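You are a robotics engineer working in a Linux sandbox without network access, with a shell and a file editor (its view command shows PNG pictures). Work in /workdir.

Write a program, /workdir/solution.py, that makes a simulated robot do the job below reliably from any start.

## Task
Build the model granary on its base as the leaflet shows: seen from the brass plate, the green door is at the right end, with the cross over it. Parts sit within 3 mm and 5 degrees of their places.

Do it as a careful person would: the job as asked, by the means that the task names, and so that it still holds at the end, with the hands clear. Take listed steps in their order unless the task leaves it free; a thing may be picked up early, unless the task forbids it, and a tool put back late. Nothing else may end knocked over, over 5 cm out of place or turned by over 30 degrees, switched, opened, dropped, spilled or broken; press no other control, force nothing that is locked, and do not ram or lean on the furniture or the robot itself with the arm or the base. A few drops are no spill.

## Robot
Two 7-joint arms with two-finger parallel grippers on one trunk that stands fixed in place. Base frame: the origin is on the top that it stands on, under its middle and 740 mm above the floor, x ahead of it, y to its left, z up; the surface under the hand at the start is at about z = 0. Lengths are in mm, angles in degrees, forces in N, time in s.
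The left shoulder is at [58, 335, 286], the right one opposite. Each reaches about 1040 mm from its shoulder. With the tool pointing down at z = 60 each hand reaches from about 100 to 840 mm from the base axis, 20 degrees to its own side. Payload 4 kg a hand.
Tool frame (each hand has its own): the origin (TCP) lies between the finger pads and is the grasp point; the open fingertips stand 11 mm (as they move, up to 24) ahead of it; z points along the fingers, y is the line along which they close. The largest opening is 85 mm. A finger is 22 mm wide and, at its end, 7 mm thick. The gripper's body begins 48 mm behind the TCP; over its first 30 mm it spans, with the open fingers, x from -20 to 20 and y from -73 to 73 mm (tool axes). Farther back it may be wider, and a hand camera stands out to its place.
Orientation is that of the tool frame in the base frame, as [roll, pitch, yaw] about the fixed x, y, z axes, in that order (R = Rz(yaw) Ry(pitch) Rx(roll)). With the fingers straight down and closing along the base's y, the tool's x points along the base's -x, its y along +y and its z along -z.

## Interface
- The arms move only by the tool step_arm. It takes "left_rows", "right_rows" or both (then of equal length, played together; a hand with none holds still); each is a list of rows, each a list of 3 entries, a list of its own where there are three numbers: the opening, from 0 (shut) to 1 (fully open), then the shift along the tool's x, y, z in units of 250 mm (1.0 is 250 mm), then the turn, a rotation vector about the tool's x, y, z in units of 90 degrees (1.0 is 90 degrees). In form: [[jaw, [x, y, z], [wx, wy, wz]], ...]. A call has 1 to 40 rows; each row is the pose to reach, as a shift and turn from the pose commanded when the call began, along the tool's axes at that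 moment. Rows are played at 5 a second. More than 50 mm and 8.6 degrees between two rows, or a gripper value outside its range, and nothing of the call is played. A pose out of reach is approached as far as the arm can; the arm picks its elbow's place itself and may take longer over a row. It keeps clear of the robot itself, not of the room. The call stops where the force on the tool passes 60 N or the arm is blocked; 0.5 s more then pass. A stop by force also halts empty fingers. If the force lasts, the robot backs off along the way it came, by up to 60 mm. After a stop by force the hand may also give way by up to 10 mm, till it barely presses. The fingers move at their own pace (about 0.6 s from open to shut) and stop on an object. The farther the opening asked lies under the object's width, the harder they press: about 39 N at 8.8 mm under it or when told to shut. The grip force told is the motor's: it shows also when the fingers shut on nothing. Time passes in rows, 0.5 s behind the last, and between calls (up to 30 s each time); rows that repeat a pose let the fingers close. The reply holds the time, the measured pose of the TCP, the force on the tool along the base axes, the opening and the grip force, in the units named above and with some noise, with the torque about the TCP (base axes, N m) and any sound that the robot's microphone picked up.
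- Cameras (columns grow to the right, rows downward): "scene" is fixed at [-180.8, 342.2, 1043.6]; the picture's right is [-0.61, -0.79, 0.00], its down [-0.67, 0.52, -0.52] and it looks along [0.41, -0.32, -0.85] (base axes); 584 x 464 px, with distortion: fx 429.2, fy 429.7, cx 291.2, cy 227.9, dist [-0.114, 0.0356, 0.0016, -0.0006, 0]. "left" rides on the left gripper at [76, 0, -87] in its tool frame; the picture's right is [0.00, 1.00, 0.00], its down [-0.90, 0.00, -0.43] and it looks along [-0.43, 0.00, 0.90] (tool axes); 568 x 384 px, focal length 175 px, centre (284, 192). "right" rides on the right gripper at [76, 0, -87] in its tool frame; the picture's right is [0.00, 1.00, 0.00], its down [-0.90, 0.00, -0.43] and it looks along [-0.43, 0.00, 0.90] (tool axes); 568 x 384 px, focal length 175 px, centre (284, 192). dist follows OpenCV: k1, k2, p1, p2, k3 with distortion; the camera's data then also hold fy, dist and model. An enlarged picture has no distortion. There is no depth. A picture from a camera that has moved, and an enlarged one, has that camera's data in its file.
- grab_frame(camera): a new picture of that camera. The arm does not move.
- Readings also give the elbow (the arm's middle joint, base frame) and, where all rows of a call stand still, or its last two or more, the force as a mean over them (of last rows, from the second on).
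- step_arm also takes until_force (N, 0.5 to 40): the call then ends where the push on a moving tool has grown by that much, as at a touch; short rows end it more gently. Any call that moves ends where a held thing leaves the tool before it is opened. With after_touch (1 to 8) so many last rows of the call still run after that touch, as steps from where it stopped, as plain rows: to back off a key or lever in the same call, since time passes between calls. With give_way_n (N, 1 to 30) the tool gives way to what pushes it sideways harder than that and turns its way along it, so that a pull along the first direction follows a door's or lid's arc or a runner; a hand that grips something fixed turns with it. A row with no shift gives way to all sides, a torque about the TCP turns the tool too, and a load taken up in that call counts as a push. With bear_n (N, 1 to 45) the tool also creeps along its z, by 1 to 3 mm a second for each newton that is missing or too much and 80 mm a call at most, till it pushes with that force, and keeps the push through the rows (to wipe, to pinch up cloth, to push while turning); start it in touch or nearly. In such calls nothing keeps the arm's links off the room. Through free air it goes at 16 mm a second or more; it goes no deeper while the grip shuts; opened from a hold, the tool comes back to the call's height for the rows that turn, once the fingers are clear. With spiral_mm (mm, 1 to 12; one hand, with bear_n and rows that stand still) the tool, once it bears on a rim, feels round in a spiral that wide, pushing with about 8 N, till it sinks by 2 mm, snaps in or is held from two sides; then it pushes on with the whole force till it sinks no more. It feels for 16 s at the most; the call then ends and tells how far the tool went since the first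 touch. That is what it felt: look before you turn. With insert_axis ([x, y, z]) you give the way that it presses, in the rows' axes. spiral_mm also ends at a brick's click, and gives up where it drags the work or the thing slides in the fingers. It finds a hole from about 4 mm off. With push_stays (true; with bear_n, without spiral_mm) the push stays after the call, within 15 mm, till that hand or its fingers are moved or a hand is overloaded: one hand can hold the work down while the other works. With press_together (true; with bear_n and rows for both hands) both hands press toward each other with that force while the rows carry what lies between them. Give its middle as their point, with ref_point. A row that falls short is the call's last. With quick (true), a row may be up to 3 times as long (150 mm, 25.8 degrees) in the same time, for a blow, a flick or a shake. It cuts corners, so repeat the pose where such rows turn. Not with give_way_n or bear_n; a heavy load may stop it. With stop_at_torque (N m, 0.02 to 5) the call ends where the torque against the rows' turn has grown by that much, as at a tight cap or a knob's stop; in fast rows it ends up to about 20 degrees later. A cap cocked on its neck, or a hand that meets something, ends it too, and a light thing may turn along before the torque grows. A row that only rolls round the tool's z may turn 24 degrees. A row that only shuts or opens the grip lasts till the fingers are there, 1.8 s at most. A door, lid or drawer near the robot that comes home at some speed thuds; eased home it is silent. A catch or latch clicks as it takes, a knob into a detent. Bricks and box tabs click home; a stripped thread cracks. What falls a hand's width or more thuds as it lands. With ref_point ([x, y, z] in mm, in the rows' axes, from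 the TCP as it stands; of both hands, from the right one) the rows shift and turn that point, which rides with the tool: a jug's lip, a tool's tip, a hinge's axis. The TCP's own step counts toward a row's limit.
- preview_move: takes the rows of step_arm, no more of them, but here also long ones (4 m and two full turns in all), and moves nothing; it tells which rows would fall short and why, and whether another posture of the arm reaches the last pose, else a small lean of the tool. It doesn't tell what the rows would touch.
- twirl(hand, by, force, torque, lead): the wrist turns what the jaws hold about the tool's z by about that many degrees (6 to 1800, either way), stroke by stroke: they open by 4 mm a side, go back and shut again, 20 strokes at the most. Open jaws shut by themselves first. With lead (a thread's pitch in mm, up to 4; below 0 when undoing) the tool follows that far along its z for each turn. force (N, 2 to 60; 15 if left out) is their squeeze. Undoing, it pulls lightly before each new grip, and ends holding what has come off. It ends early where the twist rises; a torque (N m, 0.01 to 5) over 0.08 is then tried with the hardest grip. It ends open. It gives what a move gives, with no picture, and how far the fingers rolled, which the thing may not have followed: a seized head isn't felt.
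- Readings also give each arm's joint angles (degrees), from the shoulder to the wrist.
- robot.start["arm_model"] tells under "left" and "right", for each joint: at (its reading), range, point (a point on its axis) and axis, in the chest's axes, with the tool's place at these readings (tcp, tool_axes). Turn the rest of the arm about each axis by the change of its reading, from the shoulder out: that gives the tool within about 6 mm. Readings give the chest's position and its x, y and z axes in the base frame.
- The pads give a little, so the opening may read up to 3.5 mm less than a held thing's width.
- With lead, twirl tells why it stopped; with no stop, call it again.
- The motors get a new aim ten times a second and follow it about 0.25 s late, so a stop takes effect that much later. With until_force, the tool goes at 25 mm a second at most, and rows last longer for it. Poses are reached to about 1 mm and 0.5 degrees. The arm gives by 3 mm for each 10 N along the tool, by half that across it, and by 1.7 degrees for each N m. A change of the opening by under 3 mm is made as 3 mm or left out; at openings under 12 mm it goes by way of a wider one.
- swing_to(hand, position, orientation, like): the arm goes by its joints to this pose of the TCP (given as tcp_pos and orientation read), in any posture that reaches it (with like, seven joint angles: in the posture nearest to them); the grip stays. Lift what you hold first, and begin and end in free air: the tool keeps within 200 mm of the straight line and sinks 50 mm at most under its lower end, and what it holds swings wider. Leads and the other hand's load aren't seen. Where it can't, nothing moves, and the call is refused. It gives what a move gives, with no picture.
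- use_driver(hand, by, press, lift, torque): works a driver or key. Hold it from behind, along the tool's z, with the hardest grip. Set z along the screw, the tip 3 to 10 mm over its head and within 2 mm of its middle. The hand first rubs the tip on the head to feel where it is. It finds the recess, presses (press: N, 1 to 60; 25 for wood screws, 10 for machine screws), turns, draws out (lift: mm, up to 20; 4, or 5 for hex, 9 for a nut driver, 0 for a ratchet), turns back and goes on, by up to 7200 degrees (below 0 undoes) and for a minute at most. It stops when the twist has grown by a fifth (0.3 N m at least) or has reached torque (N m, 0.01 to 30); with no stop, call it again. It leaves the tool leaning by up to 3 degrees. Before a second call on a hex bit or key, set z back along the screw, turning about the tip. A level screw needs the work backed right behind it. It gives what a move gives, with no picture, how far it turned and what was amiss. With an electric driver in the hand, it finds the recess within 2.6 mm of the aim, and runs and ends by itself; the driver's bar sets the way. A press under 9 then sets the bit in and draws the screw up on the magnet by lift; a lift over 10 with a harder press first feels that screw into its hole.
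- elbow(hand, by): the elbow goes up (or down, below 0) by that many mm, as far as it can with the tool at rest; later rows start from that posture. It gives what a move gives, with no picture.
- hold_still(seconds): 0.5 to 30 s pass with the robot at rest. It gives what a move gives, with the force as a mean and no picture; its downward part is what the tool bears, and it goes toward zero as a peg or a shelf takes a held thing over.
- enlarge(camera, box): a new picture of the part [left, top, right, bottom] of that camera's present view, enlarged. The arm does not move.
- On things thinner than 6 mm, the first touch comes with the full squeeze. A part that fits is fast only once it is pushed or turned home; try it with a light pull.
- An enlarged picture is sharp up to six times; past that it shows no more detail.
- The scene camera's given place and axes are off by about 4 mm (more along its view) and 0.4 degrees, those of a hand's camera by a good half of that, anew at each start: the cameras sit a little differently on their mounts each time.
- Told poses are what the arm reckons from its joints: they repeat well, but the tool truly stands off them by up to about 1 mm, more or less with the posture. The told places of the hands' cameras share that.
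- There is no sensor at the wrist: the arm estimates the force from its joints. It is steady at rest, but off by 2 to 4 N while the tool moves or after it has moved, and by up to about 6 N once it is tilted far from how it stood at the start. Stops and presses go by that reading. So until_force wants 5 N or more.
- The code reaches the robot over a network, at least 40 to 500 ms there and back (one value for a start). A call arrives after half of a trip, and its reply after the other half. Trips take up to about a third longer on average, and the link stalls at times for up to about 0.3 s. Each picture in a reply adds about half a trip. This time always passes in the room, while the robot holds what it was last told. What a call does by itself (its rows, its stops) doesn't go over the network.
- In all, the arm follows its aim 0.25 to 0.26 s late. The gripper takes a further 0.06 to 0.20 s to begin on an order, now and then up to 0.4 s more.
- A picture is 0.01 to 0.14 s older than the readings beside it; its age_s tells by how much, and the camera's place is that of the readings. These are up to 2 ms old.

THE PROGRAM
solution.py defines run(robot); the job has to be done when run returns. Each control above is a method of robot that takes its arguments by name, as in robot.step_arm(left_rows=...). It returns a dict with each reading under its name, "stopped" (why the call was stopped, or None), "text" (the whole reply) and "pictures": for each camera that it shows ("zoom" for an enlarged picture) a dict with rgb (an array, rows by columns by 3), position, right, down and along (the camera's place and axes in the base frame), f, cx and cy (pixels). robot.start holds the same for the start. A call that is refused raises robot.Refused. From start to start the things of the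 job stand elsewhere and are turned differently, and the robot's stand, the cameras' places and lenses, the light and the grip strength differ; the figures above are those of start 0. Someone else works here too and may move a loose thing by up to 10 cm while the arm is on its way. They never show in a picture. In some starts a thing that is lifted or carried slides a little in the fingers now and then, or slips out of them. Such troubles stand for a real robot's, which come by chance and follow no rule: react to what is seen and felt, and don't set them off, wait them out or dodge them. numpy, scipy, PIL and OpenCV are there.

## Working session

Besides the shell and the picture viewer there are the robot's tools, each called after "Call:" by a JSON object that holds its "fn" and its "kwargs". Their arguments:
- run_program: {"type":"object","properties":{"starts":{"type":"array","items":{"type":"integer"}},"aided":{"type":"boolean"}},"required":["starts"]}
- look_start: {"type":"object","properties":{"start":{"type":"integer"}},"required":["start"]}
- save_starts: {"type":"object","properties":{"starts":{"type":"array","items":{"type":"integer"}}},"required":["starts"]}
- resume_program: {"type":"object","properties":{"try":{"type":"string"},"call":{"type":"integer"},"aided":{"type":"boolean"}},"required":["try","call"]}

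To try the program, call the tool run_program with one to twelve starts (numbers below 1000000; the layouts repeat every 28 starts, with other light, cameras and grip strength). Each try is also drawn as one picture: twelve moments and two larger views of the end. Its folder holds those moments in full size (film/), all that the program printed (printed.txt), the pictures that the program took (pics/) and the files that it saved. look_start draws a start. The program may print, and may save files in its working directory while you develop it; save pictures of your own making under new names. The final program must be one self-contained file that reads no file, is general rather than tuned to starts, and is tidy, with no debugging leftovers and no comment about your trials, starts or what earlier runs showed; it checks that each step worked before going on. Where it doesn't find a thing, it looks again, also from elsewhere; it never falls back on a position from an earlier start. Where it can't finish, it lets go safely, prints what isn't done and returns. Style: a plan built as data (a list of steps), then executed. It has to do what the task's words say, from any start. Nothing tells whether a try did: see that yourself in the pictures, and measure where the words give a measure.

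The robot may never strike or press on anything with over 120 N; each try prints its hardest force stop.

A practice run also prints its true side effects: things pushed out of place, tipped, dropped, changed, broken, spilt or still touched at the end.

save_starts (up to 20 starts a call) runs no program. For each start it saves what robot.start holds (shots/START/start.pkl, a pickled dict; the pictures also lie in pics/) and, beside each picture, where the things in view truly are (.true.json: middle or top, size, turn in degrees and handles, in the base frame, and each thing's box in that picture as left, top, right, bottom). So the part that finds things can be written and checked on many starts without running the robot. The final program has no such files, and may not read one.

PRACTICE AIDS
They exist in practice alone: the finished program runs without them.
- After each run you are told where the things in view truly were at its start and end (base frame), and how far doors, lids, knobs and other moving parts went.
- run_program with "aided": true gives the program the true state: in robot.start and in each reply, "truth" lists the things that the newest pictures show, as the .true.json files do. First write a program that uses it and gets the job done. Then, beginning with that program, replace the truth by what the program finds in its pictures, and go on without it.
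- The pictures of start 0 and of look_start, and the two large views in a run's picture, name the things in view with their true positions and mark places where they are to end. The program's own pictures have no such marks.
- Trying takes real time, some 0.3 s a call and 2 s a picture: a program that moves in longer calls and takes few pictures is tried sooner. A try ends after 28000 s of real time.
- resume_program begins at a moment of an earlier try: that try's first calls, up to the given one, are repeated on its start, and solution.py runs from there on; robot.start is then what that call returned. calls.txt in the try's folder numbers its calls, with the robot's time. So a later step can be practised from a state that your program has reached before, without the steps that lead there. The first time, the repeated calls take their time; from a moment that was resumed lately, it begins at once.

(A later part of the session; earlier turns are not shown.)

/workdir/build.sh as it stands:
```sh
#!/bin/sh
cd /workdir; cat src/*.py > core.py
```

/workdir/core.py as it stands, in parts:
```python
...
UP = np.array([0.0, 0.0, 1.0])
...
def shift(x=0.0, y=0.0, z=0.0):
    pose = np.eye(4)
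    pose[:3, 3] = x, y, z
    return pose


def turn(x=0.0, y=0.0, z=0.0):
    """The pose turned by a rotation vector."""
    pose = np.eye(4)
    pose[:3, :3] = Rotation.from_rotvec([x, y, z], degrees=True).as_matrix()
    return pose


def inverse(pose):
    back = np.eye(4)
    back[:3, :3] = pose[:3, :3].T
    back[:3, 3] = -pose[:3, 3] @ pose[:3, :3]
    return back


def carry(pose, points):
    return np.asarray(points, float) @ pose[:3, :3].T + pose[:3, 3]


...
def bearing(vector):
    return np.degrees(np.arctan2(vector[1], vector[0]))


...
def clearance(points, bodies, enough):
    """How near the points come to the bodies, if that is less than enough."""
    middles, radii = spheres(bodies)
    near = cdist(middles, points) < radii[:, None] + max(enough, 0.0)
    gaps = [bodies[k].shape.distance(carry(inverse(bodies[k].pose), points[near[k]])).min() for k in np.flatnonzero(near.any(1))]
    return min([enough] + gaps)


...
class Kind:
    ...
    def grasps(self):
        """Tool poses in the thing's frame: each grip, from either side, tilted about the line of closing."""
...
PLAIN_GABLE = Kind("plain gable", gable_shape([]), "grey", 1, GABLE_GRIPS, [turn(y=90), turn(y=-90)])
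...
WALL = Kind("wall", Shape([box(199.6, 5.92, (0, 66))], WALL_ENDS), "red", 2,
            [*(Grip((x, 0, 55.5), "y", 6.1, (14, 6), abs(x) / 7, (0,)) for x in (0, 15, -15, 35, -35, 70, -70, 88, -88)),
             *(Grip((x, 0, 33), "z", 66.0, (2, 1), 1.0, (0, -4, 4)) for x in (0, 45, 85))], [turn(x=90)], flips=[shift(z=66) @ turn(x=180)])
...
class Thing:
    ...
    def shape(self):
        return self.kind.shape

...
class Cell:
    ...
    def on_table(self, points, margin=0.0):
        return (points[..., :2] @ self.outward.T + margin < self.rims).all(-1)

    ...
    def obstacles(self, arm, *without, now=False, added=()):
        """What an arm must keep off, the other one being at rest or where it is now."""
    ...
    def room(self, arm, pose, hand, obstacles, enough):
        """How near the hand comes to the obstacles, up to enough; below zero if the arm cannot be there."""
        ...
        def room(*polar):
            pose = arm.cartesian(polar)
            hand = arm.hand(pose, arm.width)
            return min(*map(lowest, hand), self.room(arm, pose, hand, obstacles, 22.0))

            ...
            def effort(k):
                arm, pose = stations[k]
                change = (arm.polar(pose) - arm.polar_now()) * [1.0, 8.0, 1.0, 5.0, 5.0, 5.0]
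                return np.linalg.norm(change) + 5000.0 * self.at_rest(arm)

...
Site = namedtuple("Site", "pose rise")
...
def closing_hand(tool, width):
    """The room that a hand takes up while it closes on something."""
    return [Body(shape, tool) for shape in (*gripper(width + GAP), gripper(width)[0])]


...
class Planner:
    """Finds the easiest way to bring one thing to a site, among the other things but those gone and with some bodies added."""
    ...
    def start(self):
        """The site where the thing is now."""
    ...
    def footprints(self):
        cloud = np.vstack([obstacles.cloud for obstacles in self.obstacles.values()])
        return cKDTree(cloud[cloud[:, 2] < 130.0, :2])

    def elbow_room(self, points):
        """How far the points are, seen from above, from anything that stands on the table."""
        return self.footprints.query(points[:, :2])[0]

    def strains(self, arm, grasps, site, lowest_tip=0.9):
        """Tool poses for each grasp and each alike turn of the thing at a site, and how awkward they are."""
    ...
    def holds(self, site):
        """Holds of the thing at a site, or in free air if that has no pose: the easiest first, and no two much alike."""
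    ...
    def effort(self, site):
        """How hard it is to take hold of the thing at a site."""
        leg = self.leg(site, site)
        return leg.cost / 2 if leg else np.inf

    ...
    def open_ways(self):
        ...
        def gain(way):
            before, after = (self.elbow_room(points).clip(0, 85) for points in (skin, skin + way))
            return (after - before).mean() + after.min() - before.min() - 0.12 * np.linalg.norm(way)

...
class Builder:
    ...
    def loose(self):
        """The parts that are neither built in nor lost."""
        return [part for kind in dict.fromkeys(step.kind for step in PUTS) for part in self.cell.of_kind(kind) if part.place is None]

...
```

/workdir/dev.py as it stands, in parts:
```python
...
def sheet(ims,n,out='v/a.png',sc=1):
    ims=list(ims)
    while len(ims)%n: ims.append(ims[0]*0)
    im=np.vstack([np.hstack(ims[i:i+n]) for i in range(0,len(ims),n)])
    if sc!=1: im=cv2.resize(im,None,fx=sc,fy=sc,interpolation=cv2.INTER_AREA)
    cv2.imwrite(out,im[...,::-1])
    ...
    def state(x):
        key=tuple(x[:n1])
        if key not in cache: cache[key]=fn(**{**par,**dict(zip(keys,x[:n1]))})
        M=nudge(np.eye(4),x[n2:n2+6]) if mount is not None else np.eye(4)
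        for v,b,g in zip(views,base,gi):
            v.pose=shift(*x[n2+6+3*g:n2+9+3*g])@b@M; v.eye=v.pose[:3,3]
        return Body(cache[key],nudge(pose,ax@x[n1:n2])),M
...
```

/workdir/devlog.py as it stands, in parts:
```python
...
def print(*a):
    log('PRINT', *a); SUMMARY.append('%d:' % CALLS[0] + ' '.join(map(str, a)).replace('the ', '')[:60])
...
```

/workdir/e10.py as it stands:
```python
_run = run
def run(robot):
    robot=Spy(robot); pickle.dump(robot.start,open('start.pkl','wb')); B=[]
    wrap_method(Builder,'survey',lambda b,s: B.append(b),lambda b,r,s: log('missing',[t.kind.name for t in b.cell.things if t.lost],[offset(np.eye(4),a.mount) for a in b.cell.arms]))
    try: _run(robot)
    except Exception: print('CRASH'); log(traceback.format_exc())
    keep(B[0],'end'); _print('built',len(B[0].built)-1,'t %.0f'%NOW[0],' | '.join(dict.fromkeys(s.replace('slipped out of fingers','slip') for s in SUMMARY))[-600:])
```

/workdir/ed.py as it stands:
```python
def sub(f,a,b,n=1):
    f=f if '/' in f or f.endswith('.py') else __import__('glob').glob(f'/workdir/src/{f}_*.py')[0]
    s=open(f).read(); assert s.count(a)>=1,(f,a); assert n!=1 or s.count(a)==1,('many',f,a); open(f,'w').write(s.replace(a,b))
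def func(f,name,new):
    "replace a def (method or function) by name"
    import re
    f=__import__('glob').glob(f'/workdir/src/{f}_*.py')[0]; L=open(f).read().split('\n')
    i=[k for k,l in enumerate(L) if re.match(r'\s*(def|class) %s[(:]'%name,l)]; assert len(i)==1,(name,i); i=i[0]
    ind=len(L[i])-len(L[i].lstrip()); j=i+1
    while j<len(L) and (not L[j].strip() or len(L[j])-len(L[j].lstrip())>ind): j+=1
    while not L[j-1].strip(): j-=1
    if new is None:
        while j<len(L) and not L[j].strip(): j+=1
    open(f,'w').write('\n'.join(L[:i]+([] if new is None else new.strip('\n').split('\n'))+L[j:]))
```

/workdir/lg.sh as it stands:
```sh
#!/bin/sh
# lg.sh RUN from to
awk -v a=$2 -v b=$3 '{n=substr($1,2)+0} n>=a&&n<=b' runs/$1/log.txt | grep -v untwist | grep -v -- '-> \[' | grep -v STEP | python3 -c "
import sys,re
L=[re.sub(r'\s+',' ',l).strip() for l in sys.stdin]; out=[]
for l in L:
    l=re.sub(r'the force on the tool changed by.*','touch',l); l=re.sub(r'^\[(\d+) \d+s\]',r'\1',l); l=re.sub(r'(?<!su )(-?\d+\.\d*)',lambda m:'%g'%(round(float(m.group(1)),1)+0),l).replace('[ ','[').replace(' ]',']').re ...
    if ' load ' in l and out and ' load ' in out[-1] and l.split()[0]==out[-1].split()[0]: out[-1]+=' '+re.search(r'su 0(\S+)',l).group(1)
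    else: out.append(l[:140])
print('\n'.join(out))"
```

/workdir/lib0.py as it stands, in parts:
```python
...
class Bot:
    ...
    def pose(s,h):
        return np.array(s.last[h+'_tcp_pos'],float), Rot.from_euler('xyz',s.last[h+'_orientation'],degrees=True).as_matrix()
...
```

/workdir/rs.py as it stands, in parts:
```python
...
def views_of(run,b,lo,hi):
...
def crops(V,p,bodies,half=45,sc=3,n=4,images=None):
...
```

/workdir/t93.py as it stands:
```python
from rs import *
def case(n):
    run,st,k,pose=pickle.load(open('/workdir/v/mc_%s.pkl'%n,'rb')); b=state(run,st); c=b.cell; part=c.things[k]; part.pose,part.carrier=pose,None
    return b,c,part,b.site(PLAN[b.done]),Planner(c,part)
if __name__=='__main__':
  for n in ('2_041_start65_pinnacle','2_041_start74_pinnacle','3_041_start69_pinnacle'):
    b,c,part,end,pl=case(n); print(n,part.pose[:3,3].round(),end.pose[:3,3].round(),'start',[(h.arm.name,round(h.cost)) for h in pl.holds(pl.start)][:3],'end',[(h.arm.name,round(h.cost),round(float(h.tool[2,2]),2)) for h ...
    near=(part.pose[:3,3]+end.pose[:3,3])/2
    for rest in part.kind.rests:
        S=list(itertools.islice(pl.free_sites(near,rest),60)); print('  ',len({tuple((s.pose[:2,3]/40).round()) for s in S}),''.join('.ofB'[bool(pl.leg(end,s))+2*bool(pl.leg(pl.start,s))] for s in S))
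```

```bash
cd /workdir; export OMP_NUM_THREADS=1; cat > t94.py <<'EOF'
from t93 import *
for n in ('1_041_start68_pinnacle','1_041_start72_back_wall','3_041_start67_door_gable','2_041_start67_door_gable','2_041_start74_door_gable','3_041_start67_pinnacle','1_041_start71_pinnacle'):
    b,c,part,end,pl=case(n); print(n,part.pose[:3,3].round(),part.pose[:3,2].round(1),'base',b.built['base'].pose[:2,3].round(),(inverse(b.built['base'].pose)@part.pose)[:2,2:].T.round(1).tolist(),'rise',pl.start.rise,'holds',len(pl.holds(pl.start)))
    for a in c.arms:
        T,S=pl.strains(a,part.kind.grasps,pl.start); ok=np.argwhere(S<60)
        print('   ',a.name,len(ok),S.min().round(1),max([c.room(a,T[i,j],closing_hand(T[i,j],part.kind.grasps[i].width),pl.obstacles[a],7.) for i,j in ok],default=None))
EOF
python3 t94.py
```

```text
1_041_start68_pinnacle [692. -98.  10.] [ 0.   1.  -0.1] base [325. 216.] [[-1.0, -0.0], [283.3, 390.4]] rise 0.0 holds 0
    left 52 0.4 -1.0
    right 108 0.0 -1.0
1_041_start72_back_wall [ 725. -497.    3.] [1. 0. 0.] base [ 355. -202.] [[0.1, 1.0], [345.8, 322.9]] rise 0.0 holds 0
    left 0 inf None
    right 96 0.0 -1.0
3_041_start67_door_gable [ 177. -465.    8.] [-0.2 -1.   0. ] base [ 279. -259.] [[0.9, -0.3], [185.3, -137.4]] rise 0.0 holds 0
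    left 16 18.3 -1.0
    right 16 3.7 -1.0
2_041_start67_door_gable [ 198. -428.    8.] [-0.7 -0.7  0. ] base [ 279. -259.] [[0.6, -0.8], [152.1, -110.2]] rise 0.0 holds 0
    left 16 15.3 -1.0
    right 16 3.6 -1.0
2_041_start74_door_gable [ 282. -395.    8.] [-0.3 -1.   0. ] base [ 390. -276.] [[0.5, 0.9], [128.6, 96.5]] rise 0.0 holds 0
    left 20 9.5 -0.9507680344156597
    right 16 3.6 -1.0
3_041_start67_pinnacle [ 217. -368.   10.] [-0.9 -0.3 -0.1] base [ 279. -260.] [[0.2, -1.0], [95.6, -80.5]] rise 0.0 holds 0
    left 64 9.3 -1.0
    right 56 0.6 -1.0
1_041_start71_pinnacle [ 558. -235.   10.] [ 1.   0.1 -0.1] base [335.  31.] [[-0.2, 1.0], [246.6, 243.9]] rise 0.0 holds 0
    left 56 3.4 -0.08824326879839295
    right 113 0.0 -0.08824326879839295
```

```bash
cd /workdir; export OMP_NUM_THREADS=1; python3 - <<'EOF'
from ed import *
sub('i','.clip(0, 85) for points','.clip(0, 100) for points')
func('i','elbow_room','''
    def elbow_room(self, points):
        """How far the points are, seen from above, from anything that stands on the table and from the arms' bounds."""
        return np.minimum(self.footprints.query(points[:, :2])[0], (self.cell.bounds - points[:, :2] @ self.cell.outward.T).min(1))
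''')
EOF
sh build.sh; (for n in 1_041_start68_pinnacle 1_041_start72_back_wall 3_041_start67_door_gable; do python3 mc2.py $n; done) & for n in 2_041_start67_door_gable 2_041_start74_door_gable; do python3 mc2.py $n; done; wait; cat > t94.py <<'EOF'
from t93 import *
for n in ('3_041_start67_door_gable','2_041_start74_door_gable'):
    b,c,part,end,pl=case(n); print(c.corners.round(),c.bounds-c.rims)
EOF
python3 t94.py
```

```text
1_041_start68_pinnacle ['push80', 'ok'] 4s
2_041_start67_door_gable ['push200', 'push10', 'STUCK ways 0 near []'] 7s
1_041_start72_back_wall ["STUCK ways 3 near [('leaflet', 52), ('pinnacle', 20)]"] 12s
2_041_start74_door_gable ['push100', 'STUCK ways 0 near []'] 15s
3_041_start67_door_gable ['push240', 'ok'] 7s
[[-153.  383.]
 [ -46. -992.]
 [ 790. -927.]
 [ 683.  448.]] [ 55. 400.  55. -25.]
[[ -84.  420.]
 [ -75. -947.]
 [ 793. -941.]
 [ 784.  426.]] [ 55. 400.  55. -25.]
```

```bash
cd /workdir; export OMP_NUM_THREADS=1; python3 - <<'EOF'
from ed import *
func('i','open_ways','''
    def open_ways(self):
        """Free shifts of the thing toward open table where it can be taken: the best of each heading, the most useful first."""
        skin, ways = carry(self.thing.pose, self.kind.shape.skin(5.0)) + 2.0 * UP, []
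        gap = clearance(skin, self.bodies, 0.0)

        def free(way):
            return clearance(skin + way, self.bodies, 0.0) > gap - 1.5 and self.cell.on_table(skin + way).all()

        def gain(way):
            before, after = (self.elbow_room(points).clip(0, 100) for points in (skin, skin + way))
            in_reach = np.isfinite(self.effort(Site(shift(*way) @ self.thing.pose, 0.0)))
            return 100.0 * in_reach + (after - before).mean() + after.min() - before.min() - 0.25 * np.linalg.norm(way)

        neighbour = min(self.bodies, key=lambda body: clearance(skin, [body], 200.0))
        for heading in bearing(neighbour.pose[:, 0]) + np.arange(0, 360, 15):
            reached = list(itertools.takewhile(free, (carry(turn(z=heading), [far, 0.0, 0.0]) for far in range(10, 260, 10))))
            ways.append(max(((gain(way), way) for way in reached[::-4]), key=lambda pair: pair[0], default=(0.0, None)))
        return [way for merit, way in sorted(ways, key=lambda pair: -pair[0]) if merit > 2.0]
''')
EOF
sh build.sh; (for n in 1_041_start69_back_wall 1_041_start72_back_wall 3_041_start69_plain_gable 1_041_start71_pinnacle; do python3 mc2.py $n; done) & for n in 2_041_start67_door_gable 2_041_start74_door_gable 2_041_start69_door_gable; do python3 mc2.py $n; done | cut -c1-150; wait
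```

```text
1_041_start69_back_wall ['push30', 'ok'] 49s
2_041_start67_door_gable ['push90', 'ok'] 8s
2_041_start74_door_gable ['push130', 'ok'] 13s
2_041_start69_door_gable ["STUCK ways 9 near [('base', 3), ('floor', 63), ('gable rack', 16), ('pillar', 32), ('pillar', 52), ('capstone', 66), ('caps
1_041_start72_back_wall ['push10', 'ok'] 27s
3_041_start69_plain_gable ['push20', 'ok'] 37s
1_041_start71_pinnacle ['push30', 'ok'] 34s
```

```bash
cd /workdir; export OMP_NUM_THREADS=1; tar czf bak/048.tgz src; timeout 500 python3 sim.py 3 2>&1 | tail -3 | cut -c1-300; cat core.py devlog.py e10.py inj.py > solution.py
```

```text
3 43s rrt3/0s
```

Call:
{"fn": "run_program", "kwargs": {"starts": [85,87,88,89,92,93,94,95,96,97], "aided": true}}

```text
start 85: the program ran to its end; ended at 2787 s after 1530 calls; force stops 0; side effects: none; picture: runs/048_start85/film.png
truly, at the start (base frame, mm): granary base middle [215.0, -184.0, 11.0], turned -90.0 degrees; granary pillar middle [246.0, 438.0, 39.0], turned -46.0 degrees; pillar capstone middle [363.0, -87.0, 6.0], turned -143.0 degrees; granary pillar middle [341.0, -164.0, 39.0], turned 14.0 degrees; pillar capstone middle [343.0, 68.0, 6.0], turned -17.0 degrees; granary pillar middle [450.0, 35.0, 39.0], turned 97.0 degrees; pillar capstone middle [83.0, 229.0, 6.0], turned -89.0 degrees; granary pillar middle [7.0, 182.0, 39.0], turned -142.0 degrees; pillar capstone middle [300.0, 199.0, 6.0], turned 113.0 degrees; granary pillar middle [433.0, -64.0, 39.0], turned -142.0 degrees; pillar capstone middle [357.0, 396.0, 6.0], turned 156.0 degrees; granary pillar middle [141.0, 411.0, 39.0], turned 80.0 degrees; pillar capstone middle [258.0, 266.0, 6.0], turned 22.0 degrees; granary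 floor middle [252.0, -508.0, 19.0], turned -75.0 degrees; door gable middle [467.0, -346.0, 59.0], turned 101.0 degrees; plain gable middle [478.0, -401.0, 59.0], turned -79.0 degrees
truly, at the end (base frame, mm): granary base middle [215.0, -184.0, 11.0], turned -90.0 degrees; granary pillar middle [244.0, -263.0, 50.0], turned -90.0 degrees; pillar capstone middle [185.0, -106.0, 73.0], turned -100.0 degrees; granary pillar middle [186.0, -107.0, 50.0], turned -90.0 degrees; pillar capstone middle [245.0, -107.0, 73.0], turned 177.0 degrees; granary pillar middle [186.0, -184.0, 50.0], turned 90.0 degrees; pillar capstone middle [186.0, -184.0, 73.0], turned -173.0 degrees; granary pillar middle [244.0, -106.0, 50.0], turned -90.0 degrees; pillar capstone middle [243.0, -262.0, 73.0], turned 141.0 degrees; pillar capstone middle [186.0, -261.0, 73.0], turned -38.0 degrees; granary floor middle [216.0, -185.0, 97.0], turned 90.0 degrees; door gable middle [215.0, -289.0, 133.0], turned -90.0 degrees; plain gable middle [216.0, -81.0, 133.0], turned 90.0 degrees; roof cross middle [215.0, -289.0, 227.0], turned -91.0 degrees; roof pinnacle middle [216.0, -81.0, 224.0], turned -90.0 degrees; slatted wall middle [178.0, -185.0, 124.0], turned 90.0 degrees
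built 20 t 2787 208:pillar 4: pillar slip | 502:capstone 3: capstone slip | 753:door gable: door gable slip | 792:door gable: door gable is not where it was | 900:plain gable: plain gable slip | 983:plain gable: plain gable has turned in fingers | 1101:back wall: wall slip | 1226:back wall: wall does not go in | 1347:cross: cross slip | 1525:The granary is built.

start 87: the program ran to its end; ended at 2598 s after 1531 calls; force stops 0; side effects: none; picture: runs/048_start87/film.png
truly, at the start (base frame, mm): granary base middle [335.0, 65.0, 11.0], turned -17.0 degrees; granary pillar middle [239.0, 644.0, 39.0], turned -105.0 degrees; pillar capstone middle [212.0, 312.0, 6.0], turned 84.0 degrees; granary pillar middle [210.0, 241.0, 39.0], turned -150.0 degrees; pillar capstone middle [420.0, 696.0, 6.0], turned 161.0 degrees; granary pillar middle [386.0, 288.0, 39.0], turned 166.0 degrees; pillar capstone middle [292.0, 641.0, 6.0], turned -91.0 degrees; granary pillar middle [164.0, 167.0, 39.0], turned 91.0 degrees; pillar capstone middle [421.0, 382.0, 6.0], turned 162.0 degrees; granary pillar middle [332.0, 226.0, 39.0], turned 65.0 degrees; pillar capstone middle [452.0, 499.0, 6.0], turned 134.0 degrees; granary pillar middle [200.0, 573.0, 39.0], turned 119.0 degrees; pillar capstone middle [448.0, 585.0, 6.0], turned -158.0 degrees; granary floor middle [110.0, -136.0, 19.0], turned -111.0 degrees; door gable middle [352.0, -143.0, 59.0], turned 80.0 degrees; plain gable middle [342.0, -198.0, 59.0], turned -100.0 degrees
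truly, at the end (base frame, mm): granary base middle [335.0, 65.0, 11.0], turned -17.0 degrees; granary pillar middle [419.0, 69.0, 50.0], turned -17.0 degrees; pillar capstone middle [253.0, 60.0, 73.0], turned -1.0 degrees; granary pillar middle [327.0, 37.0, 50.0], turned -108.0 degrees; pillar capstone middle [418.0, 69.0, 73.0], turned 157.0 degrees; granary pillar middle [345.0, 93.0, 50.0], turned 163.0 degrees; pillar capstone middle [402.0, 13.0, 73.0], turned -54.0 degrees; granary pillar middle [253.0, 60.0, 50.0], turned -17.0 degrees; pillar capstone middle [271.0, 115.0, 73.0], turned 67.0 degrees; granary pillar middle [270.0, 116.0, 50.0], turned 73.0 degrees; pillar capstone middle [327.0, 38.0, 73.0], turned 10.0 degrees; granary pillar middle [402.0, 14.0, 50.0], turned -17.0 degrees; pillar capstone middle [345.0, 92.0, 73.0], turned 112.0 degrees; granary floor middle [336.0, 64.0, 97.0], turned -18.0 degrees; door gable middle [435.0, 33.0, 133.0], turned -17.0 degrees; plain gable middle [237.0, 96.0, 133.0], turned 162.0 degrees
built 20 t 2598 95:pillar 1: pillar does not sit in fingers as it should | 97:pillar 1: pillar slip | 155:pillar 1: right arm finds no way to [235.  65.  84.] | 305:pillar 4: pillar slip | 378:pillar 5: pillar slip | 417:pillar 5: pillar does not sit in fingers as it should | 419:pillar 5: pillar slip | 556:capstone 1: capstone is not where it was | 865:door gable: door gable slip | 966:door gable: door gable slip | 1072:plain gable: plain gable has turned in fingers | 1146:front wall: wall slip | 1184:front wall: wall slip | 1268:back wall: wall slip | 1358:roof: roof slip | 1527:The granary is built.

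start 88: the program ran to its end; ended at 3238 s after 2253 calls; force stops 0; side effects: none; picture: runs/048_start88/film.png
truly, at the start (base frame, mm): granary base middle [354.0, -98.0, 11.0], turned -79.0 degrees; granary pillar middle [278.0, 55.0, 39.0], turned -77.0 degrees; pillar capstone middle [274.0, 484.0, 6.0], turned -136.0 degrees; pillar capstone middle [198.0, -63.0, 6.0], turned -131.0 degrees; granary pillar middle [377.0, 154.0, 39.0], turned -105.0 degrees; granary pillar middle [507.0, 12.0, 39.0], turned -94.0 degrees; pillar capstone middle [516.0, 449.0, 6.0], turned 138.0 degrees; granary pillar middle [204.0, -175.0, 39.0], turned -110.0 degrees; pillar capstone middle [359.0, 392.0, 6.0], turned 31.0 degrees; granary pillar middle [494.0, -93.0, 39.0], turned -32.0 degrees; pillar capstone middle [269.0, 337.0, 6.0], turned -95.0 degrees; granary floor middle [268.0, -342.0, 19.0], turned 7.0 degrees; door gable middle [499.0, -312.0, 59.0], turned 108.0 degrees; plain gable middle [517.0, -365.0, 59.0], turned -72.0 degrees; roof cross middle [478.0, -50.0, 30.0], turned 108.0 degrees; roof pinnacle middle [761.0, -292.0, 27.0], turned -94.0 degrees
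truly, at the end (base frame, mm): granary base middle [354.0, -98.0, 11.0], turned -79.0 degrees; granary pillar middle [311.0, -27.0, 50.0], turned 101.0 degrees; pillar capstone middle [399.0, -168.0, 73.0], turned 132.0 degrees; granary pillar middle [399.0, -169.0, 50.0], turned 11.0 degrees; pillar capstone middle [310.0, -27.0, 73.0], turned -89.0 degrees; granary pillar middle [341.0, -181.0, 50.0], turned 101.0 degrees; pillar capstone middle [326.0, -103.0, 73.0], turned -134.0 degrees; granary pillar middle [368.0, -16.0, 50.0], turned 11.0 degrees; pillar capstone middle [342.0, -181.0, 73.0], turned 46.0 degrees; granary pillar middle [327.0, -103.0, 50.0], turned -169.0 degrees; pillar capstone middle [383.0, -93.0, 73.0], turned -64.0 degrees; granary pillar middle [383.0, -93.0, 50.0], turned 101.0 degrees; granary floor middle [355.0, -98.0, 97.0], turned -79.0 degrees; door gable middle [376.0, -200.0, 133.0], turned -79.0 degrees; plain gable middle [335.0, 4.0, 133.0], turned 101.0 degrees; roof cross middle [376.0, -199.0, 227.0], turned 101.0 degrees
built 20 t 3238 224:pillar 4: pillar slip | 667:floor: floor slip | 895:door gable: door gable is not where it was | 935:door gable: door gable slip | 1062:door gable: door gable is not where it was | 1205:door gable: door gable is not where it was | 1839:front wall: wall slip | 1925:front wall: wall does not go in | 1948:front wall: wall does not go in | 2112:cross: cross slip | 2248:The granary is built.

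start 89: the program ran to its end; ended at 1882 s after 1205 calls; force stops 0; side effects: none; picture: runs/048_start89/film.png
truly, at the start (base frame, mm): granary base middle [338.0, -263.0, 11.0], turned -162.0 degrees; granary pillar middle [357.0, 9.0, 39.0], turned 42.0 degrees; pillar capstone middle [113.0, -200.0, 6.0], turned -66.0 degrees; granary pillar middle [209.0, -172.0, 39.0], turned -177.0 degrees; pillar capstone middle [90.0, 226.0, 6.0], turned -33.0 degrees; granary pillar middle [310.0, -150.0, 39.0], turned -53.0 degrees; pillar capstone middle [329.0, 174.0, 6.0], turned 31.0 degrees; granary pillar middle [68.0, 57.0, 39.0], turned 46.0 degrees; pillar capstone middle [330.0, 305.0, 6.0], turned -125.0 degrees; pillar capstone middle [135.0, 158.0, 6.0], turned -142.0 degrees; granary pillar middle [378.0, -118.0, 39.0], turned 8.0 degrees; pillar capstone middle [204.0, 192.0, 6.0], turned -97.0 degrees; granary floor middle [211.0, -589.0, 19.0], turned -122.0 degrees; door gable middle [476.0, -455.0, 59.0], turned 103.0 degrees; plain gable middle [489.0, -510.0, 59.0], turned -77.0 degrees; roof cross middle [542.0, -243.0, 30.0], turned 90.0 degrees
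truly, at the end (base frame, mm): granary base middle [338.0, -263.0, 11.0], turned -162.0 degrees; granary pillar middle [347.0, -291.0, 50.0], turned 18.0 degrees; granary pillar middle [329.0, -236.0, 50.0], turned -162.0 degrees; granary pillar middle [421.0, -268.0, 50.0], turned 108.0 degrees; pillar capstone middle [421.0, -268.0, 73.0], turned -44.0 degrees; granary pillar middle [255.0, -259.0, 50.0], turned 18.0 degrees; pillar capstone middle [273.0, -315.0, 73.0], turned -125.0 degrees; granary pillar middle [273.0, -315.0, 50.0], turned -72.0 degrees; granary pillar middle [404.0, -213.0, 50.0], turned 17.0 degrees; granary floor middle [339.0, -263.0, 97.0], turned -162.0 degrees; door gable middle [240.0, -296.0, 133.0], turned -162.0 degrees; plain gable middle [438.0, -232.0, 133.0], turned 17.0 degrees; roof cross middle [240.0, -295.0, 227.0], turned -162.0 degrees; roof pinnacle middle [439.0, -232.0, 224.0], turned 17.0 degrees; slatted wall middle [328.0, -227.0, 124.0], turned -162.0 degrees; slatted wall middle [350.0, -300.0, 124.0], turned -162.0 degrees
built 20 t 1882 266:pillar 6: pillar slip | 614:floor: floor slip | 766:front wall: wall slip | 959:roof: roof slip | 1101:pinnacle: pinnacle slip | 1201:The granary is built.

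start 92: the program ran to its end; ended at 1616 s after 1303 calls; force stops 0; side effects: none; picture: runs/048_start92/film.png
truly, at the start (base frame, mm): granary base middle [316.0, 85.0, 11.0], turned 4.0 degrees; granary pillar middle [587.0, 562.0, 39.0], turned 152.0 degrees; pillar capstone middle [406.0, 231.0, 6.0], turned 81.0 degrees; granary pillar middle [387.0, 318.0, 39.0], turned 25.0 degrees; pillar capstone middle [173.0, 615.0, 6.0], turned 116.0 degrees; granary pillar middle [128.0, 164.0, 39.0], turned -37.0 degrees; pillar capstone middle [421.0, 621.0, 6.0], turned -17.0 degrees; granary pillar middle [662.0, 463.0, 39.0], turned 12.0 degrees; pillar capstone middle [273.0, 533.0, 6.0], turned -19.0 degrees; granary pillar middle [395.0, 429.0, 39.0], turned -22.0 degrees; pillar capstone middle [446.0, 376.0, 6.0], turned -22.0 degrees; granary pillar middle [189.0, 307.0, 39.0], turned -24.0 degrees; pillar capstone middle [503.0, 542.0, 6.0], turned 9.0 degrees; granary floor middle [173.0, -135.0, 19.0], turned -18.0 degrees; door gable middle [373.0, -168.0, 59.0], turned 76.0 degrees; plain gable middle [360.0, -223.0, 59.0], turned -104.0 degrees
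truly, at the end (base frame, mm): granary base middle [316.0, 85.0, 11.0], turned 4.0 degrees; granary pillar middle [392.0, 119.0, 50.0], turned -87.0 degrees; pillar capstone middle [241.0, 51.0, 73.0], turned 140.0 degrees; granary pillar middle [318.0, 57.0, 50.0], turned 93.0 degrees; pillar capstone middle [393.0, 119.0, 73.0], turned 61.0 degrees; granary pillar middle [240.0, 52.0, 50.0], turned -87.0 degrees; pillar capstone middle [396.0, 61.0, 73.0], turned 137.0 degrees; granary pillar middle [396.0, 61.0, 50.0], turned -86.0 degrees; pillar capstone middle [317.0, 57.0, 73.0], turned -102.0 degrees; granary pillar middle [314.0, 114.0, 50.0], turned 3.0 degrees; pillar capstone middle [237.0, 109.0, 73.0], turned -92.0 degrees; granary pillar middle [237.0, 109.0, 50.0], turned 4.0 degrees; pillar capstone middle [314.0, 114.0, 73.0], turned -62.0 degrees; granary floor middle [316.0, 86.0, 97.0], turned -176.0 degrees; door gable middle [419.0, 92.0, 133.0], turned 4.0 degrees; plain gable middle [212.0, 79.0, 133.0], turned -176.0 degrees
built 20 t 1616 130:pillar 2: pillar slip | 277:pillar 4: pillar slip | 424:capstone 1: capstone slip | 589:capstone 3: capstone is not where it was | 782:floor: floor slip | 868:door gable: door gable slip | 958:plain gable: plain gable slip | 1191:cross: cross slip | 1296:The granary is built.

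start 93: the program ran to its end; ended at 1804 s after 1419 calls; force stops 0; side effects: none; picture: runs/048_start93/film.png
truly, at the start (base frame, mm): granary base middle [392.0, -279.0, 11.0], turned -89.0 degrees; granary pillar middle [259.0, -260.0, 39.0], turned -91.0 degrees; pillar capstone middle [401.0, 159.0, 6.0], turned 17.0 degrees; granary pillar middle [379.0, 44.0, 39.0], turned -44.0 degrees; pillar capstone middle [137.0, 72.0, 6.0], turned 129.0 degrees; granary pillar middle [184.0, -261.0, 39.0], turned 140.0 degrees; pillar capstone middle [327.0, 261.0, 6.0], turned -139.0 degrees; granary pillar middle [401.0, -58.0, 39.0], turned 167.0 degrees; pillar capstone middle [290.0, 142.0, 6.0], turned 74.0 degrees; granary pillar middle [398.0, -108.0, 39.0], turned -41.0 degrees; pillar capstone middle [113.0, 166.0, 6.0], turned -131.0 degrees; granary pillar middle [373.0, -11.0, 39.0], turned -62.0 degrees; pillar capstone middle [514.0, 178.0, 6.0], turned 77.0 degrees; granary floor middle [117.0, -509.0, 19.0], turned -144.0 degrees; door gable middle [395.0, -559.0, 59.0], turned 110.0 degrees; plain gable middle [414.0, -612.0, 59.0], turned -70.0 degrees
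truly, at the end (base frame, mm): granary base middle [392.0, -279.0, 11.0], turned -89.0 degrees; granary pillar middle [363.0, -279.0, 50.0], turned -179.0 degrees; pillar capstone middle [420.0, -200.0, 73.0], turned -117.0 degrees; granary pillar middle [423.0, -356.0, 50.0], turned -179.0 degrees; pillar capstone middle [423.0, -355.0, 73.0], turned 41.0 degrees; granary pillar middle [420.0, -200.0, 50.0], turned 1.0 degrees; pillar capstone middle [362.0, -201.0, 73.0], turned 90.0 degrees; granary pillar middle [362.0, -201.0, 50.0], turned -89.0 degrees; granary pillar middle [365.0, -357.0, 50.0], turned 92.0 degrees; pillar capstone middle [423.0, -278.0, 73.0], turned -82.0 degrees; granary floor middle [392.0, -278.0, 97.0], turned 91.0 degrees; door gable middle [395.0, -383.0, 133.0], turned -89.0 degrees; plain gable middle [390.0, -174.0, 133.0], turned 91.0 degrees; roof cross middle [395.0, -382.0, 227.0], turned -89.0 degrees; roof pinnacle middle [390.0, -174.0, 224.0], turned 91.0 degrees; slatted wall middle [354.0, -280.0, 124.0], turned 91.0 degrees
built 20 t 1804 173:pillar 3: pillar slip | 215:pillar 3: pillar slip | 297:pillar 4: pillar slip | 687:floor: floor slip | 768:door gable: door gable slip | 977:back wall: wall slip | 1072:back wall: wall does not go in | 1087:back wall: wall does not go in | 1141:back wall: wall does not go in | 1158:back wall: wall does not go in | 1415:The granary is built.

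start 94: the program ran to its end; ended at 1553 s after 1204 calls; force stops 0; side effects: none; picture: runs/048_start94/film.png
truly, at the start (base frame, mm): granary base middle [366.0, -205.0, 11.0], turned -80.0 degrees; granary pillar middle [448.0, 71.0, 39.0], turned -83.0 degrees; pillar capstone middle [164.0, 229.0, 6.0], turned -114.0 degrees; granary pillar middle [342.0, -65.0, 29.0], turned 100.0 degrees; pillar capstone middle [153.0, -12.0, 6.0], turned 105.0 degrees; granary pillar middle [376.0, 75.0, 39.0], turned -152.0 degrees; pillar capstone middle [187.0, -120.0, 6.0], turned -150.0 degrees; granary pillar middle [525.0, -166.0, 39.0], turned -52.0 degrees; pillar capstone middle [382.0, 203.0, 6.0], turned -179.0 degrees; granary pillar middle [229.0, -262.0, 39.0], turned 116.0 degrees; pillar capstone middle [275.0, 264.0, 6.0], turned -149.0 degrees; granary pillar middle [247.0, 141.0, 39.0], turned -137.0 degrees; pillar capstone middle [501.0, -6.0, 6.0], turned 169.0 degrees; granary floor middle [380.0, -511.0, 19.0], turned -80.0 degrees; door gable middle [520.0, -464.0, 59.0], turned 97.0 degrees; plain gable middle [527.0, -520.0, 59.0], turned -83.0 degrees
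truly, at the end (base frame, mm): granary base middle [366.0, -205.0, 11.0], turned -80.0 degrees; granary pillar middle [352.0, -286.0, 50.0], turned -80.0 degrees; granary pillar middle [324.0, -133.0, 50.0], turned 10.0 degrees; granary pillar middle [395.0, -199.0, 50.0], turned 100.0 degrees; pillar capstone middle [323.0, -134.0, 73.0], turned -94.0 degrees; granary pillar middle [381.0, -123.0, 50.0], turned -170.0 degrees; pillar capstone middle [394.0, -199.0, 73.0], turned 145.0 degrees; granary pillar middle [337.0, -210.0, 50.0], turned 100.0 degrees; pillar capstone middle [409.0, -275.0, 73.0], turned 33.0 degrees; granary pillar middle [409.0, -276.0, 50.0], turned 101.0 degrees; pillar capstone middle [381.0, -123.0, 73.0], turned 29.0 degrees; granary floor middle [366.0, -205.0, 97.0], turned 100.0 degrees; door gable middle [385.0, -307.0, 133.0], turned -80.0 degrees; plain gable middle [348.0, -103.0, 133.0], turned 100.0 degrees; roof cross middle [386.0, -307.0, 227.0], turned -80.0 degrees; roof pinnacle middle [348.0, -103.0, 224.0], turned 101.0 degrees
built 20 t 1553 170:pillar 3: pillar slip | 577:capstone 6: capstone slip | 665:floor: floor slip | 707:floor: floor slip | 892:front wall: wall slip | 1199:The granary is built.

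start 95: the program ran to its end; ended at 874 s after 736 calls; force stops 0; side effects: none; picture: runs/048_start95/film.png
truly, at the start (base frame, mm): granary base middle [279.0, -260.0, 11.0], turned -80.0 degrees; granary pillar middle [305.0, 170.0, 39.0], turned 62.0 degrees; pillar capstone middle [20.0, -207.0, 6.0], turned -5.0 degrees; granary pillar middle [310.0, 45.0, 39.0], turned -25.0 degrees; pillar capstone middle [11.0, 142.0, 6.0], turned 23.0 degrees; granary pillar middle [305.0, -75.0, 39.0], turned -92.0 degrees; pillar capstone middle [239.0, 165.0, 6.0], turned 109.0 degrees; granary pillar middle [141.0, 110.0, 39.0], turned 174.0 degrees; pillar capstone middle [444.0, 217.0, 6.0], turned 69.0 degrees; granary pillar middle [115.0, -202.0, 39.0], turned 148.0 degrees; pillar capstone middle [-26.0, -82.0, 6.0], turned -87.0 degrees; granary pillar middle [324.0, 274.0, 39.0], turned -41.0 degrees; pillar capstone middle [213.0, 285.0, 6.0], turned 61.0 degrees; granary floor middle [250.0, -543.0, 19.0], turned -81.0 degrees; door gable middle [384.0, -506.0, 59.0], turned 82.0 degrees; plain gable middle [376.0, -561.0, 59.0], turned -98.0 degrees
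truly, at the end (base frame, mm): granary base middle [279.0, -260.0, 11.0], turned -80.0 degrees; granary pillar middle [264.0, -342.0, 50.0], turned 100.0 degrees; granary pillar middle [251.0, -265.0, 50.0], turned -80.0 degrees; granary pillar middle [294.0, -178.0, 50.0], turned 100.0 degrees; pillar capstone middle [251.0, -265.0, 73.0], turned 60.0 degrees; granary pillar middle [308.0, -255.0, 50.0], turned 10.0 degrees; pillar capstone middle [307.0, -255.0, 73.0], turned -11.0 degrees; granary pillar middle [236.0, -188.0, 50.0], turned 100.0 degrees; pillar capstone middle [295.0, -178.0, 73.0], turned -17.0 degrees; granary pillar middle [321.0, -331.0, 50.0], turned 10.0 degrees; pillar capstone middle [321.0, -331.0, 73.0], turned -79.0 degrees; granary floor middle [279.0, -261.0, 97.0], turned 99.0 degrees; door gable middle [296.0, -363.0, 133.0], turned -81.0 degrees; plain gable middle [386.0, -362.0, 24.0], turned 10.0 degrees; roof cross middle [454.0, -168.0, 30.0], turned -153.0 degrees; roof pinnacle middle [91.0, -584.0, 27.0], turned -47.0 degrees
built 14 t 874 572:floor: floor slip | 682:plain gable: plain gable slip | 714:plain gable: plain gable is not where it was | 733:plain gable: plain gable cannot be moved | 733:Stopped: no way is left for plain gable.  Not done: plain ga

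start 96: the program ran to its end; ended at 1055 s after 876 calls; force stops 0; side effects: none; picture: runs/048_start96/film.png
truly, at the start (base frame, mm): granary base middle [323.0, 216.0, 11.0], turned -95.0 degrees; granary pillar middle [215.0, 683.0, 39.0], turned 17.0 degrees; pillar capstone middle [449.0, 643.0, 6.0], turned 12.0 degrees; granary pillar middle [160.0, 220.0, 39.0], turned -46.0 degrees; pillar capstone middle [177.0, 618.0, 6.0], turned 30.0 degrees; granary pillar middle [192.0, 520.0, 39.0], turned -130.0 degrees; pillar capstone middle [354.0, 607.0, 6.0], turned 18.0 degrees; granary pillar middle [452.0, 538.0, 39.0], turned 5.0 degrees; pillar capstone middle [359.0, 692.0, 6.0], turned -86.0 degrees; granary pillar middle [235.0, 356.0, 39.0], turned 167.0 degrees; pillar capstone middle [452.0, 329.0, 6.0], turned 52.0 degrees; granary pillar middle [292.0, 579.0, 39.0], turned -30.0 degrees; pillar capstone middle [484.0, 765.0, 6.0], turned -7.0 degrees; granary floor middle [201.0, 19.0, 19.0], turned 177.0 degrees; door gable middle [376.0, -90.0, 59.0], turned 79.0 degrees; plain gable middle [365.0, -145.0, 59.0], turned -101.0 degrees
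truly, at the end (base frame, mm): granary base middle [323.0, 216.0, 11.0], turned -95.0 degrees; granary pillar middle [346.0, 136.0, 50.0], turned 175.0 degrees; pillar capstone middle [353.0, 213.0, 73.0], turned 22.0 degrees; granary pillar middle [359.0, 292.0, 50.0], turned -4.0 degrees; granary pillar middle [295.0, 218.0, 50.0], turned 176.0 degrees; pillar capstone middle [359.0, 292.0, 73.0], turned 29.0 degrees; granary pillar middle [353.0, 213.0, 50.0], turned -5.0 degrees; pillar capstone middle [289.0, 141.0, 73.0], turned 16.0 degrees; granary pillar middle [301.0, 296.0, 50.0], turned 176.0 degrees; pillar capstone middle [301.0, 296.0, 73.0], turned -136.0 degrees; granary pillar middle [289.0, 141.0, 50.0], turned -95.0 degrees; pillar capstone middle [347.0, 137.0, 73.0], turned 167.0 degrees; granary floor middle [324.0, 216.0, 97.0], turned 85.0 degrees; door gable middle [316.0, 113.0, 133.0], turned -95.0 degrees; plain gable middle [334.0, 319.0, 133.0], turned 85.0 degrees; roof cross middle [516.0, 206.0, 30.0], turned 109.0 degrees
built 16 t 1055 484:capstone 6: capstone slip | 589:door gable: door gable slip | 680:plain gable: plain gable slip | 773:front wall: wall slip | 872:back wall: wall cannot be moved | 872:Stopped: no way is left for back wall.  Not done: back wall,

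start 97: the program ran to its end; ended at 998 s after 658 calls; force stops 0; side effects: hg disc5 is still touched; picture: runs/048_start97/film.png
truly, at the start (base frame, mm): granary base middle [327.0, -119.0, 11.0], turned -75.0 degrees; granary pillar middle [311.0, 315.0, 39.0], turned 130.0 degrees; pillar capstone middle [175.0, 343.0, 6.0], turned -98.0 degrees; granary pillar middle [334.0, 161.0, 12.0], turned -93.0 degrees; pillar capstone middle [28.0, 137.0, 6.0], turned -114.0 degrees; granary pillar middle [73.0, 70.0, 39.0], turned -154.0 degrees; pillar capstone middle [177.0, 261.0, 6.0], turned -83.0 degrees; granary pillar middle [454.0, -126.0, 39.0], turned 164.0 degrees; pillar capstone middle [33.0, 217.0, 6.0], turned 132.0 degrees; granary pillar middle [188.0, -191.0, 39.0], turned 115.0 degrees; pillar capstone middle [274.0, 376.0, 6.0], turned -104.0 degrees; granary pillar middle [135.0, -84.0, 39.0], turned -46.0 degrees; pillar capstone middle [366.0, 441.0, 6.0], turned -85.0 degrees; granary floor middle [213.0, -439.0, 19.0], turned 18.0 degrees; door gable middle [457.0, -328.0, 59.0], turned 89.0 degrees; plain gable middle [456.0, -384.0, 59.0], turned -91.0 degrees
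truly, at the end (base frame, mm): granary base middle [327.0, -119.0, 11.0], turned -75.0 degrees; granary pillar middle [376.0, -186.0, 51.0], turned -75.0 degrees; pillar capstone middle [355.0, -111.0, 74.0], turned -120.0 degrees; granary pillar middle [355.0, -111.0, 51.0], turned 15.0 degrees; pillar capstone middle [278.0, -51.0, 74.0], turned -143.0 degrees; granary pillar middle [310.0, -204.0, 53.0], turned -165.0 degrees; pillar capstone middle [334.0, -36.0, 74.0], turned -68.0 degrees; granary pillar middle [334.0, -36.0, 51.0], turned -75.0 degrees; pillar capstone middle [299.0, -126.0, 74.0], turned -136.0 degrees; granary pillar middle [300.0, -126.0, 51.0], turned 106.0 degrees; pillar capstone middle [323.0, -352.0, 317.0], turned 125.0 degrees; granary pillar middle [279.0, -52.0, 51.0], turned -165.0 degrees; pillar capstone middle [376.0, -187.0, 74.0], turned 10.0 degrees; granary floor middle [299.0, -446.0, 19.0], turned 90.0 degrees; door gable middle [459.0, -329.0, 59.0], turned 89.0 degrees; plain gable middle [456.0, -384.0, 59.0], turned -91.0 degrees
built 10 t 997 578:floor: floor slip | 642:capstone 5: pillar is not where it was | 658:CRASH
```

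```bash
cd /workdir; ./lg.sh 048_start97 576 660 | grep -v "home_in\|jaw\| load " | cut -c1-130 | head -30; grep -A30 Traceback runs/048_start97/log.txt | grep -v "^    \^\|^    ~\|in w$\|r = \|r=" | tail -9 | cut -c1-170; echo; ./lg.sh 048_start96 770 872 | grep -v "home_in\|jaw\| load \|cannot\|fit#\|descend" | cut -c1-140; echo;  ./lg.sh 048_start95 680 733 | grep -v "home_in\|jaw\| load \|cannot" | cut -c1-130 | uniq
```

```text
577 FORCED DROP
578 step_arm STOP the held thing left the tool []
578 SLIP floor at [410.2 -323.8 161.4] width 14.4
578 PRINT floor: the floor slipped out of the fingers
580 search floor [410.2 -323.8 161.4]
598 found floor [361.5 -315.9 15.4] up [0 -0.1 1] lost []
598 pick floor [361.5 -315.9 15.4] right cost 0 tilt 6 width 47 rise 68 exit [0 0 1]
606 fit#310 measure floor [0 0.1 -0.6 0.2 0 0] su 0.83 n 553
609 descend short 0 err [-0.8 0.3 0.6 0 -0.1 -0.1] F [-0.5 0.8 2]
613 set_down floor [299.4 -446.4 0] up [0 0 1] cost 0.2 tilt 0
618 descend short 0 err [-0.9 0.4 1.1 0 0.1 -0.3] F [-0.6 -0.9 -3.6]
619 descend short 0 err [-0.2 0.1 1.1 0 0 -0.3] F [-0.2 0.5 -2.6]
621 pick capstone [302.2 -206.5 69.5] right cost 0 tilt 3 width 41.9 rise 0 exit [0 0 1]
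629 fit#323 measure capstone [-0.1 0.1 0.3 1 -2.2 -1] su 0.82 n 193
632 descend short 0 err [0.6 -1.2 -0.1 -0.4 0 0] F [-0.3 0.8 1.7]
636 fit#333 <genexpr> capstone [0.2 0.1 0.2 0.5 -0.4 -0.4] su 0.71 n 168
636 fit#334 <genexpr> capstone [0.1 -0.2 0.3 0.7 -0.3 0.1] su 0.50 n 168
642 fit#335 measure pillar [-3.9 -0.8 0.7 0 0 0] su 0.23 n 163
642 PRINT capstone 5: the pillar is not where it was
642 search pillar [320.1 -200.3 12]
658 found pillar [321.4 -201.2 15.5] up [-0.3 -0.1 0.9] lost []
658 PRINT CRASH
658 Traceback (most recent call last):
       ~~~~~~~~~~~~~~~~~~~^^^^^^
  File "solution.py", line 2507, in new
  File "solution.py", line 2352, in put
    site = self.site(step)
  File "solution.py", line 2312, in site
    return Site(self.frame([self.built[name] for name in step.on]) @ step.place, step.rise)
                            ~~~~~~~~~~^^^^^^
KeyError: 'pillar 5'


772 FORCED DROP
773 step_arm STOP the held thing left the tool []
773 SLIP wall at [451 -44.2 237.1] width 0
773 PRINT front wall: the wall slipped out of the fingers
775 search wall [451 -44.2 237.1]
795 found wall [468.3 -97 2.1] up [-0.9 0.2 0.3] lost []
795 pick wall [507.9 -173.7 5.1] left cost 1.5 tilt 0 width 5.9 rise 12 exit [0 0 1]
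840 placed front wall off [-0.8 -0.4 0 0 0 0.1] in base [-0.3 -37.6 91]
852 search wall [495.2 20.4 2.1]
872 found wall [496.6 12.3 1] up [-0.9 0.2 0.3] lost []
872 clear_way wall []
872 PRINT Stopped: no way is left for back wall. Not done: back wall, centring the floor, roof, cross, pinnacle, centring the roof.

681 FORCED DROP
682 step_arm STOP the held thing left the tool []
682 SLIP plain gable at [367.3 -332.3 208] width 6.7
682 PRINT plain gable: the plain gable slipped out of the fingers
684 search plain gable [367.3 -332.3 208]
700 found plain gable [397.2 -359.4 10.4] up [-0.5 -0.1 0.9] lost []
700 pick plain gable [397.2 -359.4 10.4] right cost 0.9 tilt 34 width 16 rise 12 exit [0 0 1]
709 fit#371 measure plain gable [0 1.4 -0.5 0.4 -0.1 0] su 0.78 n 382
711 descend short 0 err [0.7 0.4 0.5 -0.3 -0.3 -0.1] F [-1.3 1.3 1.8]
714 PRINT plain gable: the plain gable is not where it was
716 search plain gable [397.2 -358 9.9]
733 found plain gable [424.1 -356.4 7.4] up [-0.9 -0.2 0.4] lost []
733 PRINT Stopped: no way is left for plain gable. Not done: plain gable, front wall, back wall, centring the floor, roof, cross, 
```

```bash
cd /workdir; export OMP_NUM_THREADS=1; ./lg.sh 048_start95 711 714; ./lg.sh 048_start96 840 852 | cut -c1-120; cat > t95.py <<'EOF'
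from rs import *
import dev
ims=[]
for run,st,lo,kind in (('048_start95','0733',716,PLAIN_GABLE),('048_start96','0872',852,WALL)):
    b=state(run,st); c=b.cell; part=[t for t in b.loose() if t.kind is kind][0]; pl=Planner(c,part)
    print(run,part.pose.round(2)[:3].tolist(),'rise',pl.start.rise,'holds',len(pl.holds(pl.start)),[(o.kind.name,round(g)) for o in c.things if o is not part and (g:=clearance(carry(part.pose,part.shape.skin(5.)),[o.body],99.))<60], np.ptp(carry(part.pose,part.shape.corners)[:,2]))
    print([w[:2].round().tolist() for w in pl.open_ways()])
    V=sum(views_of(run,b,lo,int(st)).values(),[])
    ims+=crops(V,carry(part.pose,part.shape.centre),[part.body],half=160,sc=1)[:3]
dev.sheet(ims,3)
EOF
python3 t95.py
```

```text
711 descend short 0 err [0.7 0.4 0.5 -0.3 -0.3 -0.1] F [-1.3 1.3 1.8]
714 PRINT plain gable: the plain gable is not where it was
840 fit#376 measure wall [-0.5 0 -1.5 0.1 -0.2 0.1] su 0.87 n 241
840 fit#377 measure wall [-0.5 -0.3 -1.1 -0.1 -0.2 0.1] su 0.87 n 241
840 placed front wall off [-0.8 -0.4 0 0 0 0.1] in base [-0.3 -37.6 91]
841 jaw 0 -> 0 26N F [0.1 -0.6 -1.5]
850 descend short 0 err [0.9 -0.1 -0.1 -0.1 0.1 -0.2] F [2.2 1.9 -1.5]
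851 descend short 0 err [0.7 0.3 0.1 -0.2 0.1 -0.2] F [1.5 -1.4 -3.1]
852 search wall [495.2 20.4 2.1]
048_start95 [[0.38, -0.18, -0.91, 424.06], [0.07, 0.98, -0.16, -356.38], [0.92, 0.0, 0.39, 7.36]] rise 0.0 holds 0 [('base', 0), ('floor', 28), ('gable rack', 13), ('pillar', 55), ('pillar', 9), ('capstone', 19), ('capstone', 57), ('door gable', 30)] 52.32782270206184
[[61.0, 52.0], [63.0, 30.0], [59.0, 11.0], [46.0, 66.0], [60.0, -5.0], [34.0, 94.0], [66.0, -24.0], [41.0, -29.0]]
048_start96 [[-0.23, 0.28, -0.93, 496.58], [-0.97, -0.07, 0.22, 12.27], [-0.0, 0.96, 0.29, 0.97]] rise 20.0 holds 0 [('leaflet', 47), ('base', 54), ('wall rack', -4), ('gable rack', 0)] 25.03748637415118
[]
```

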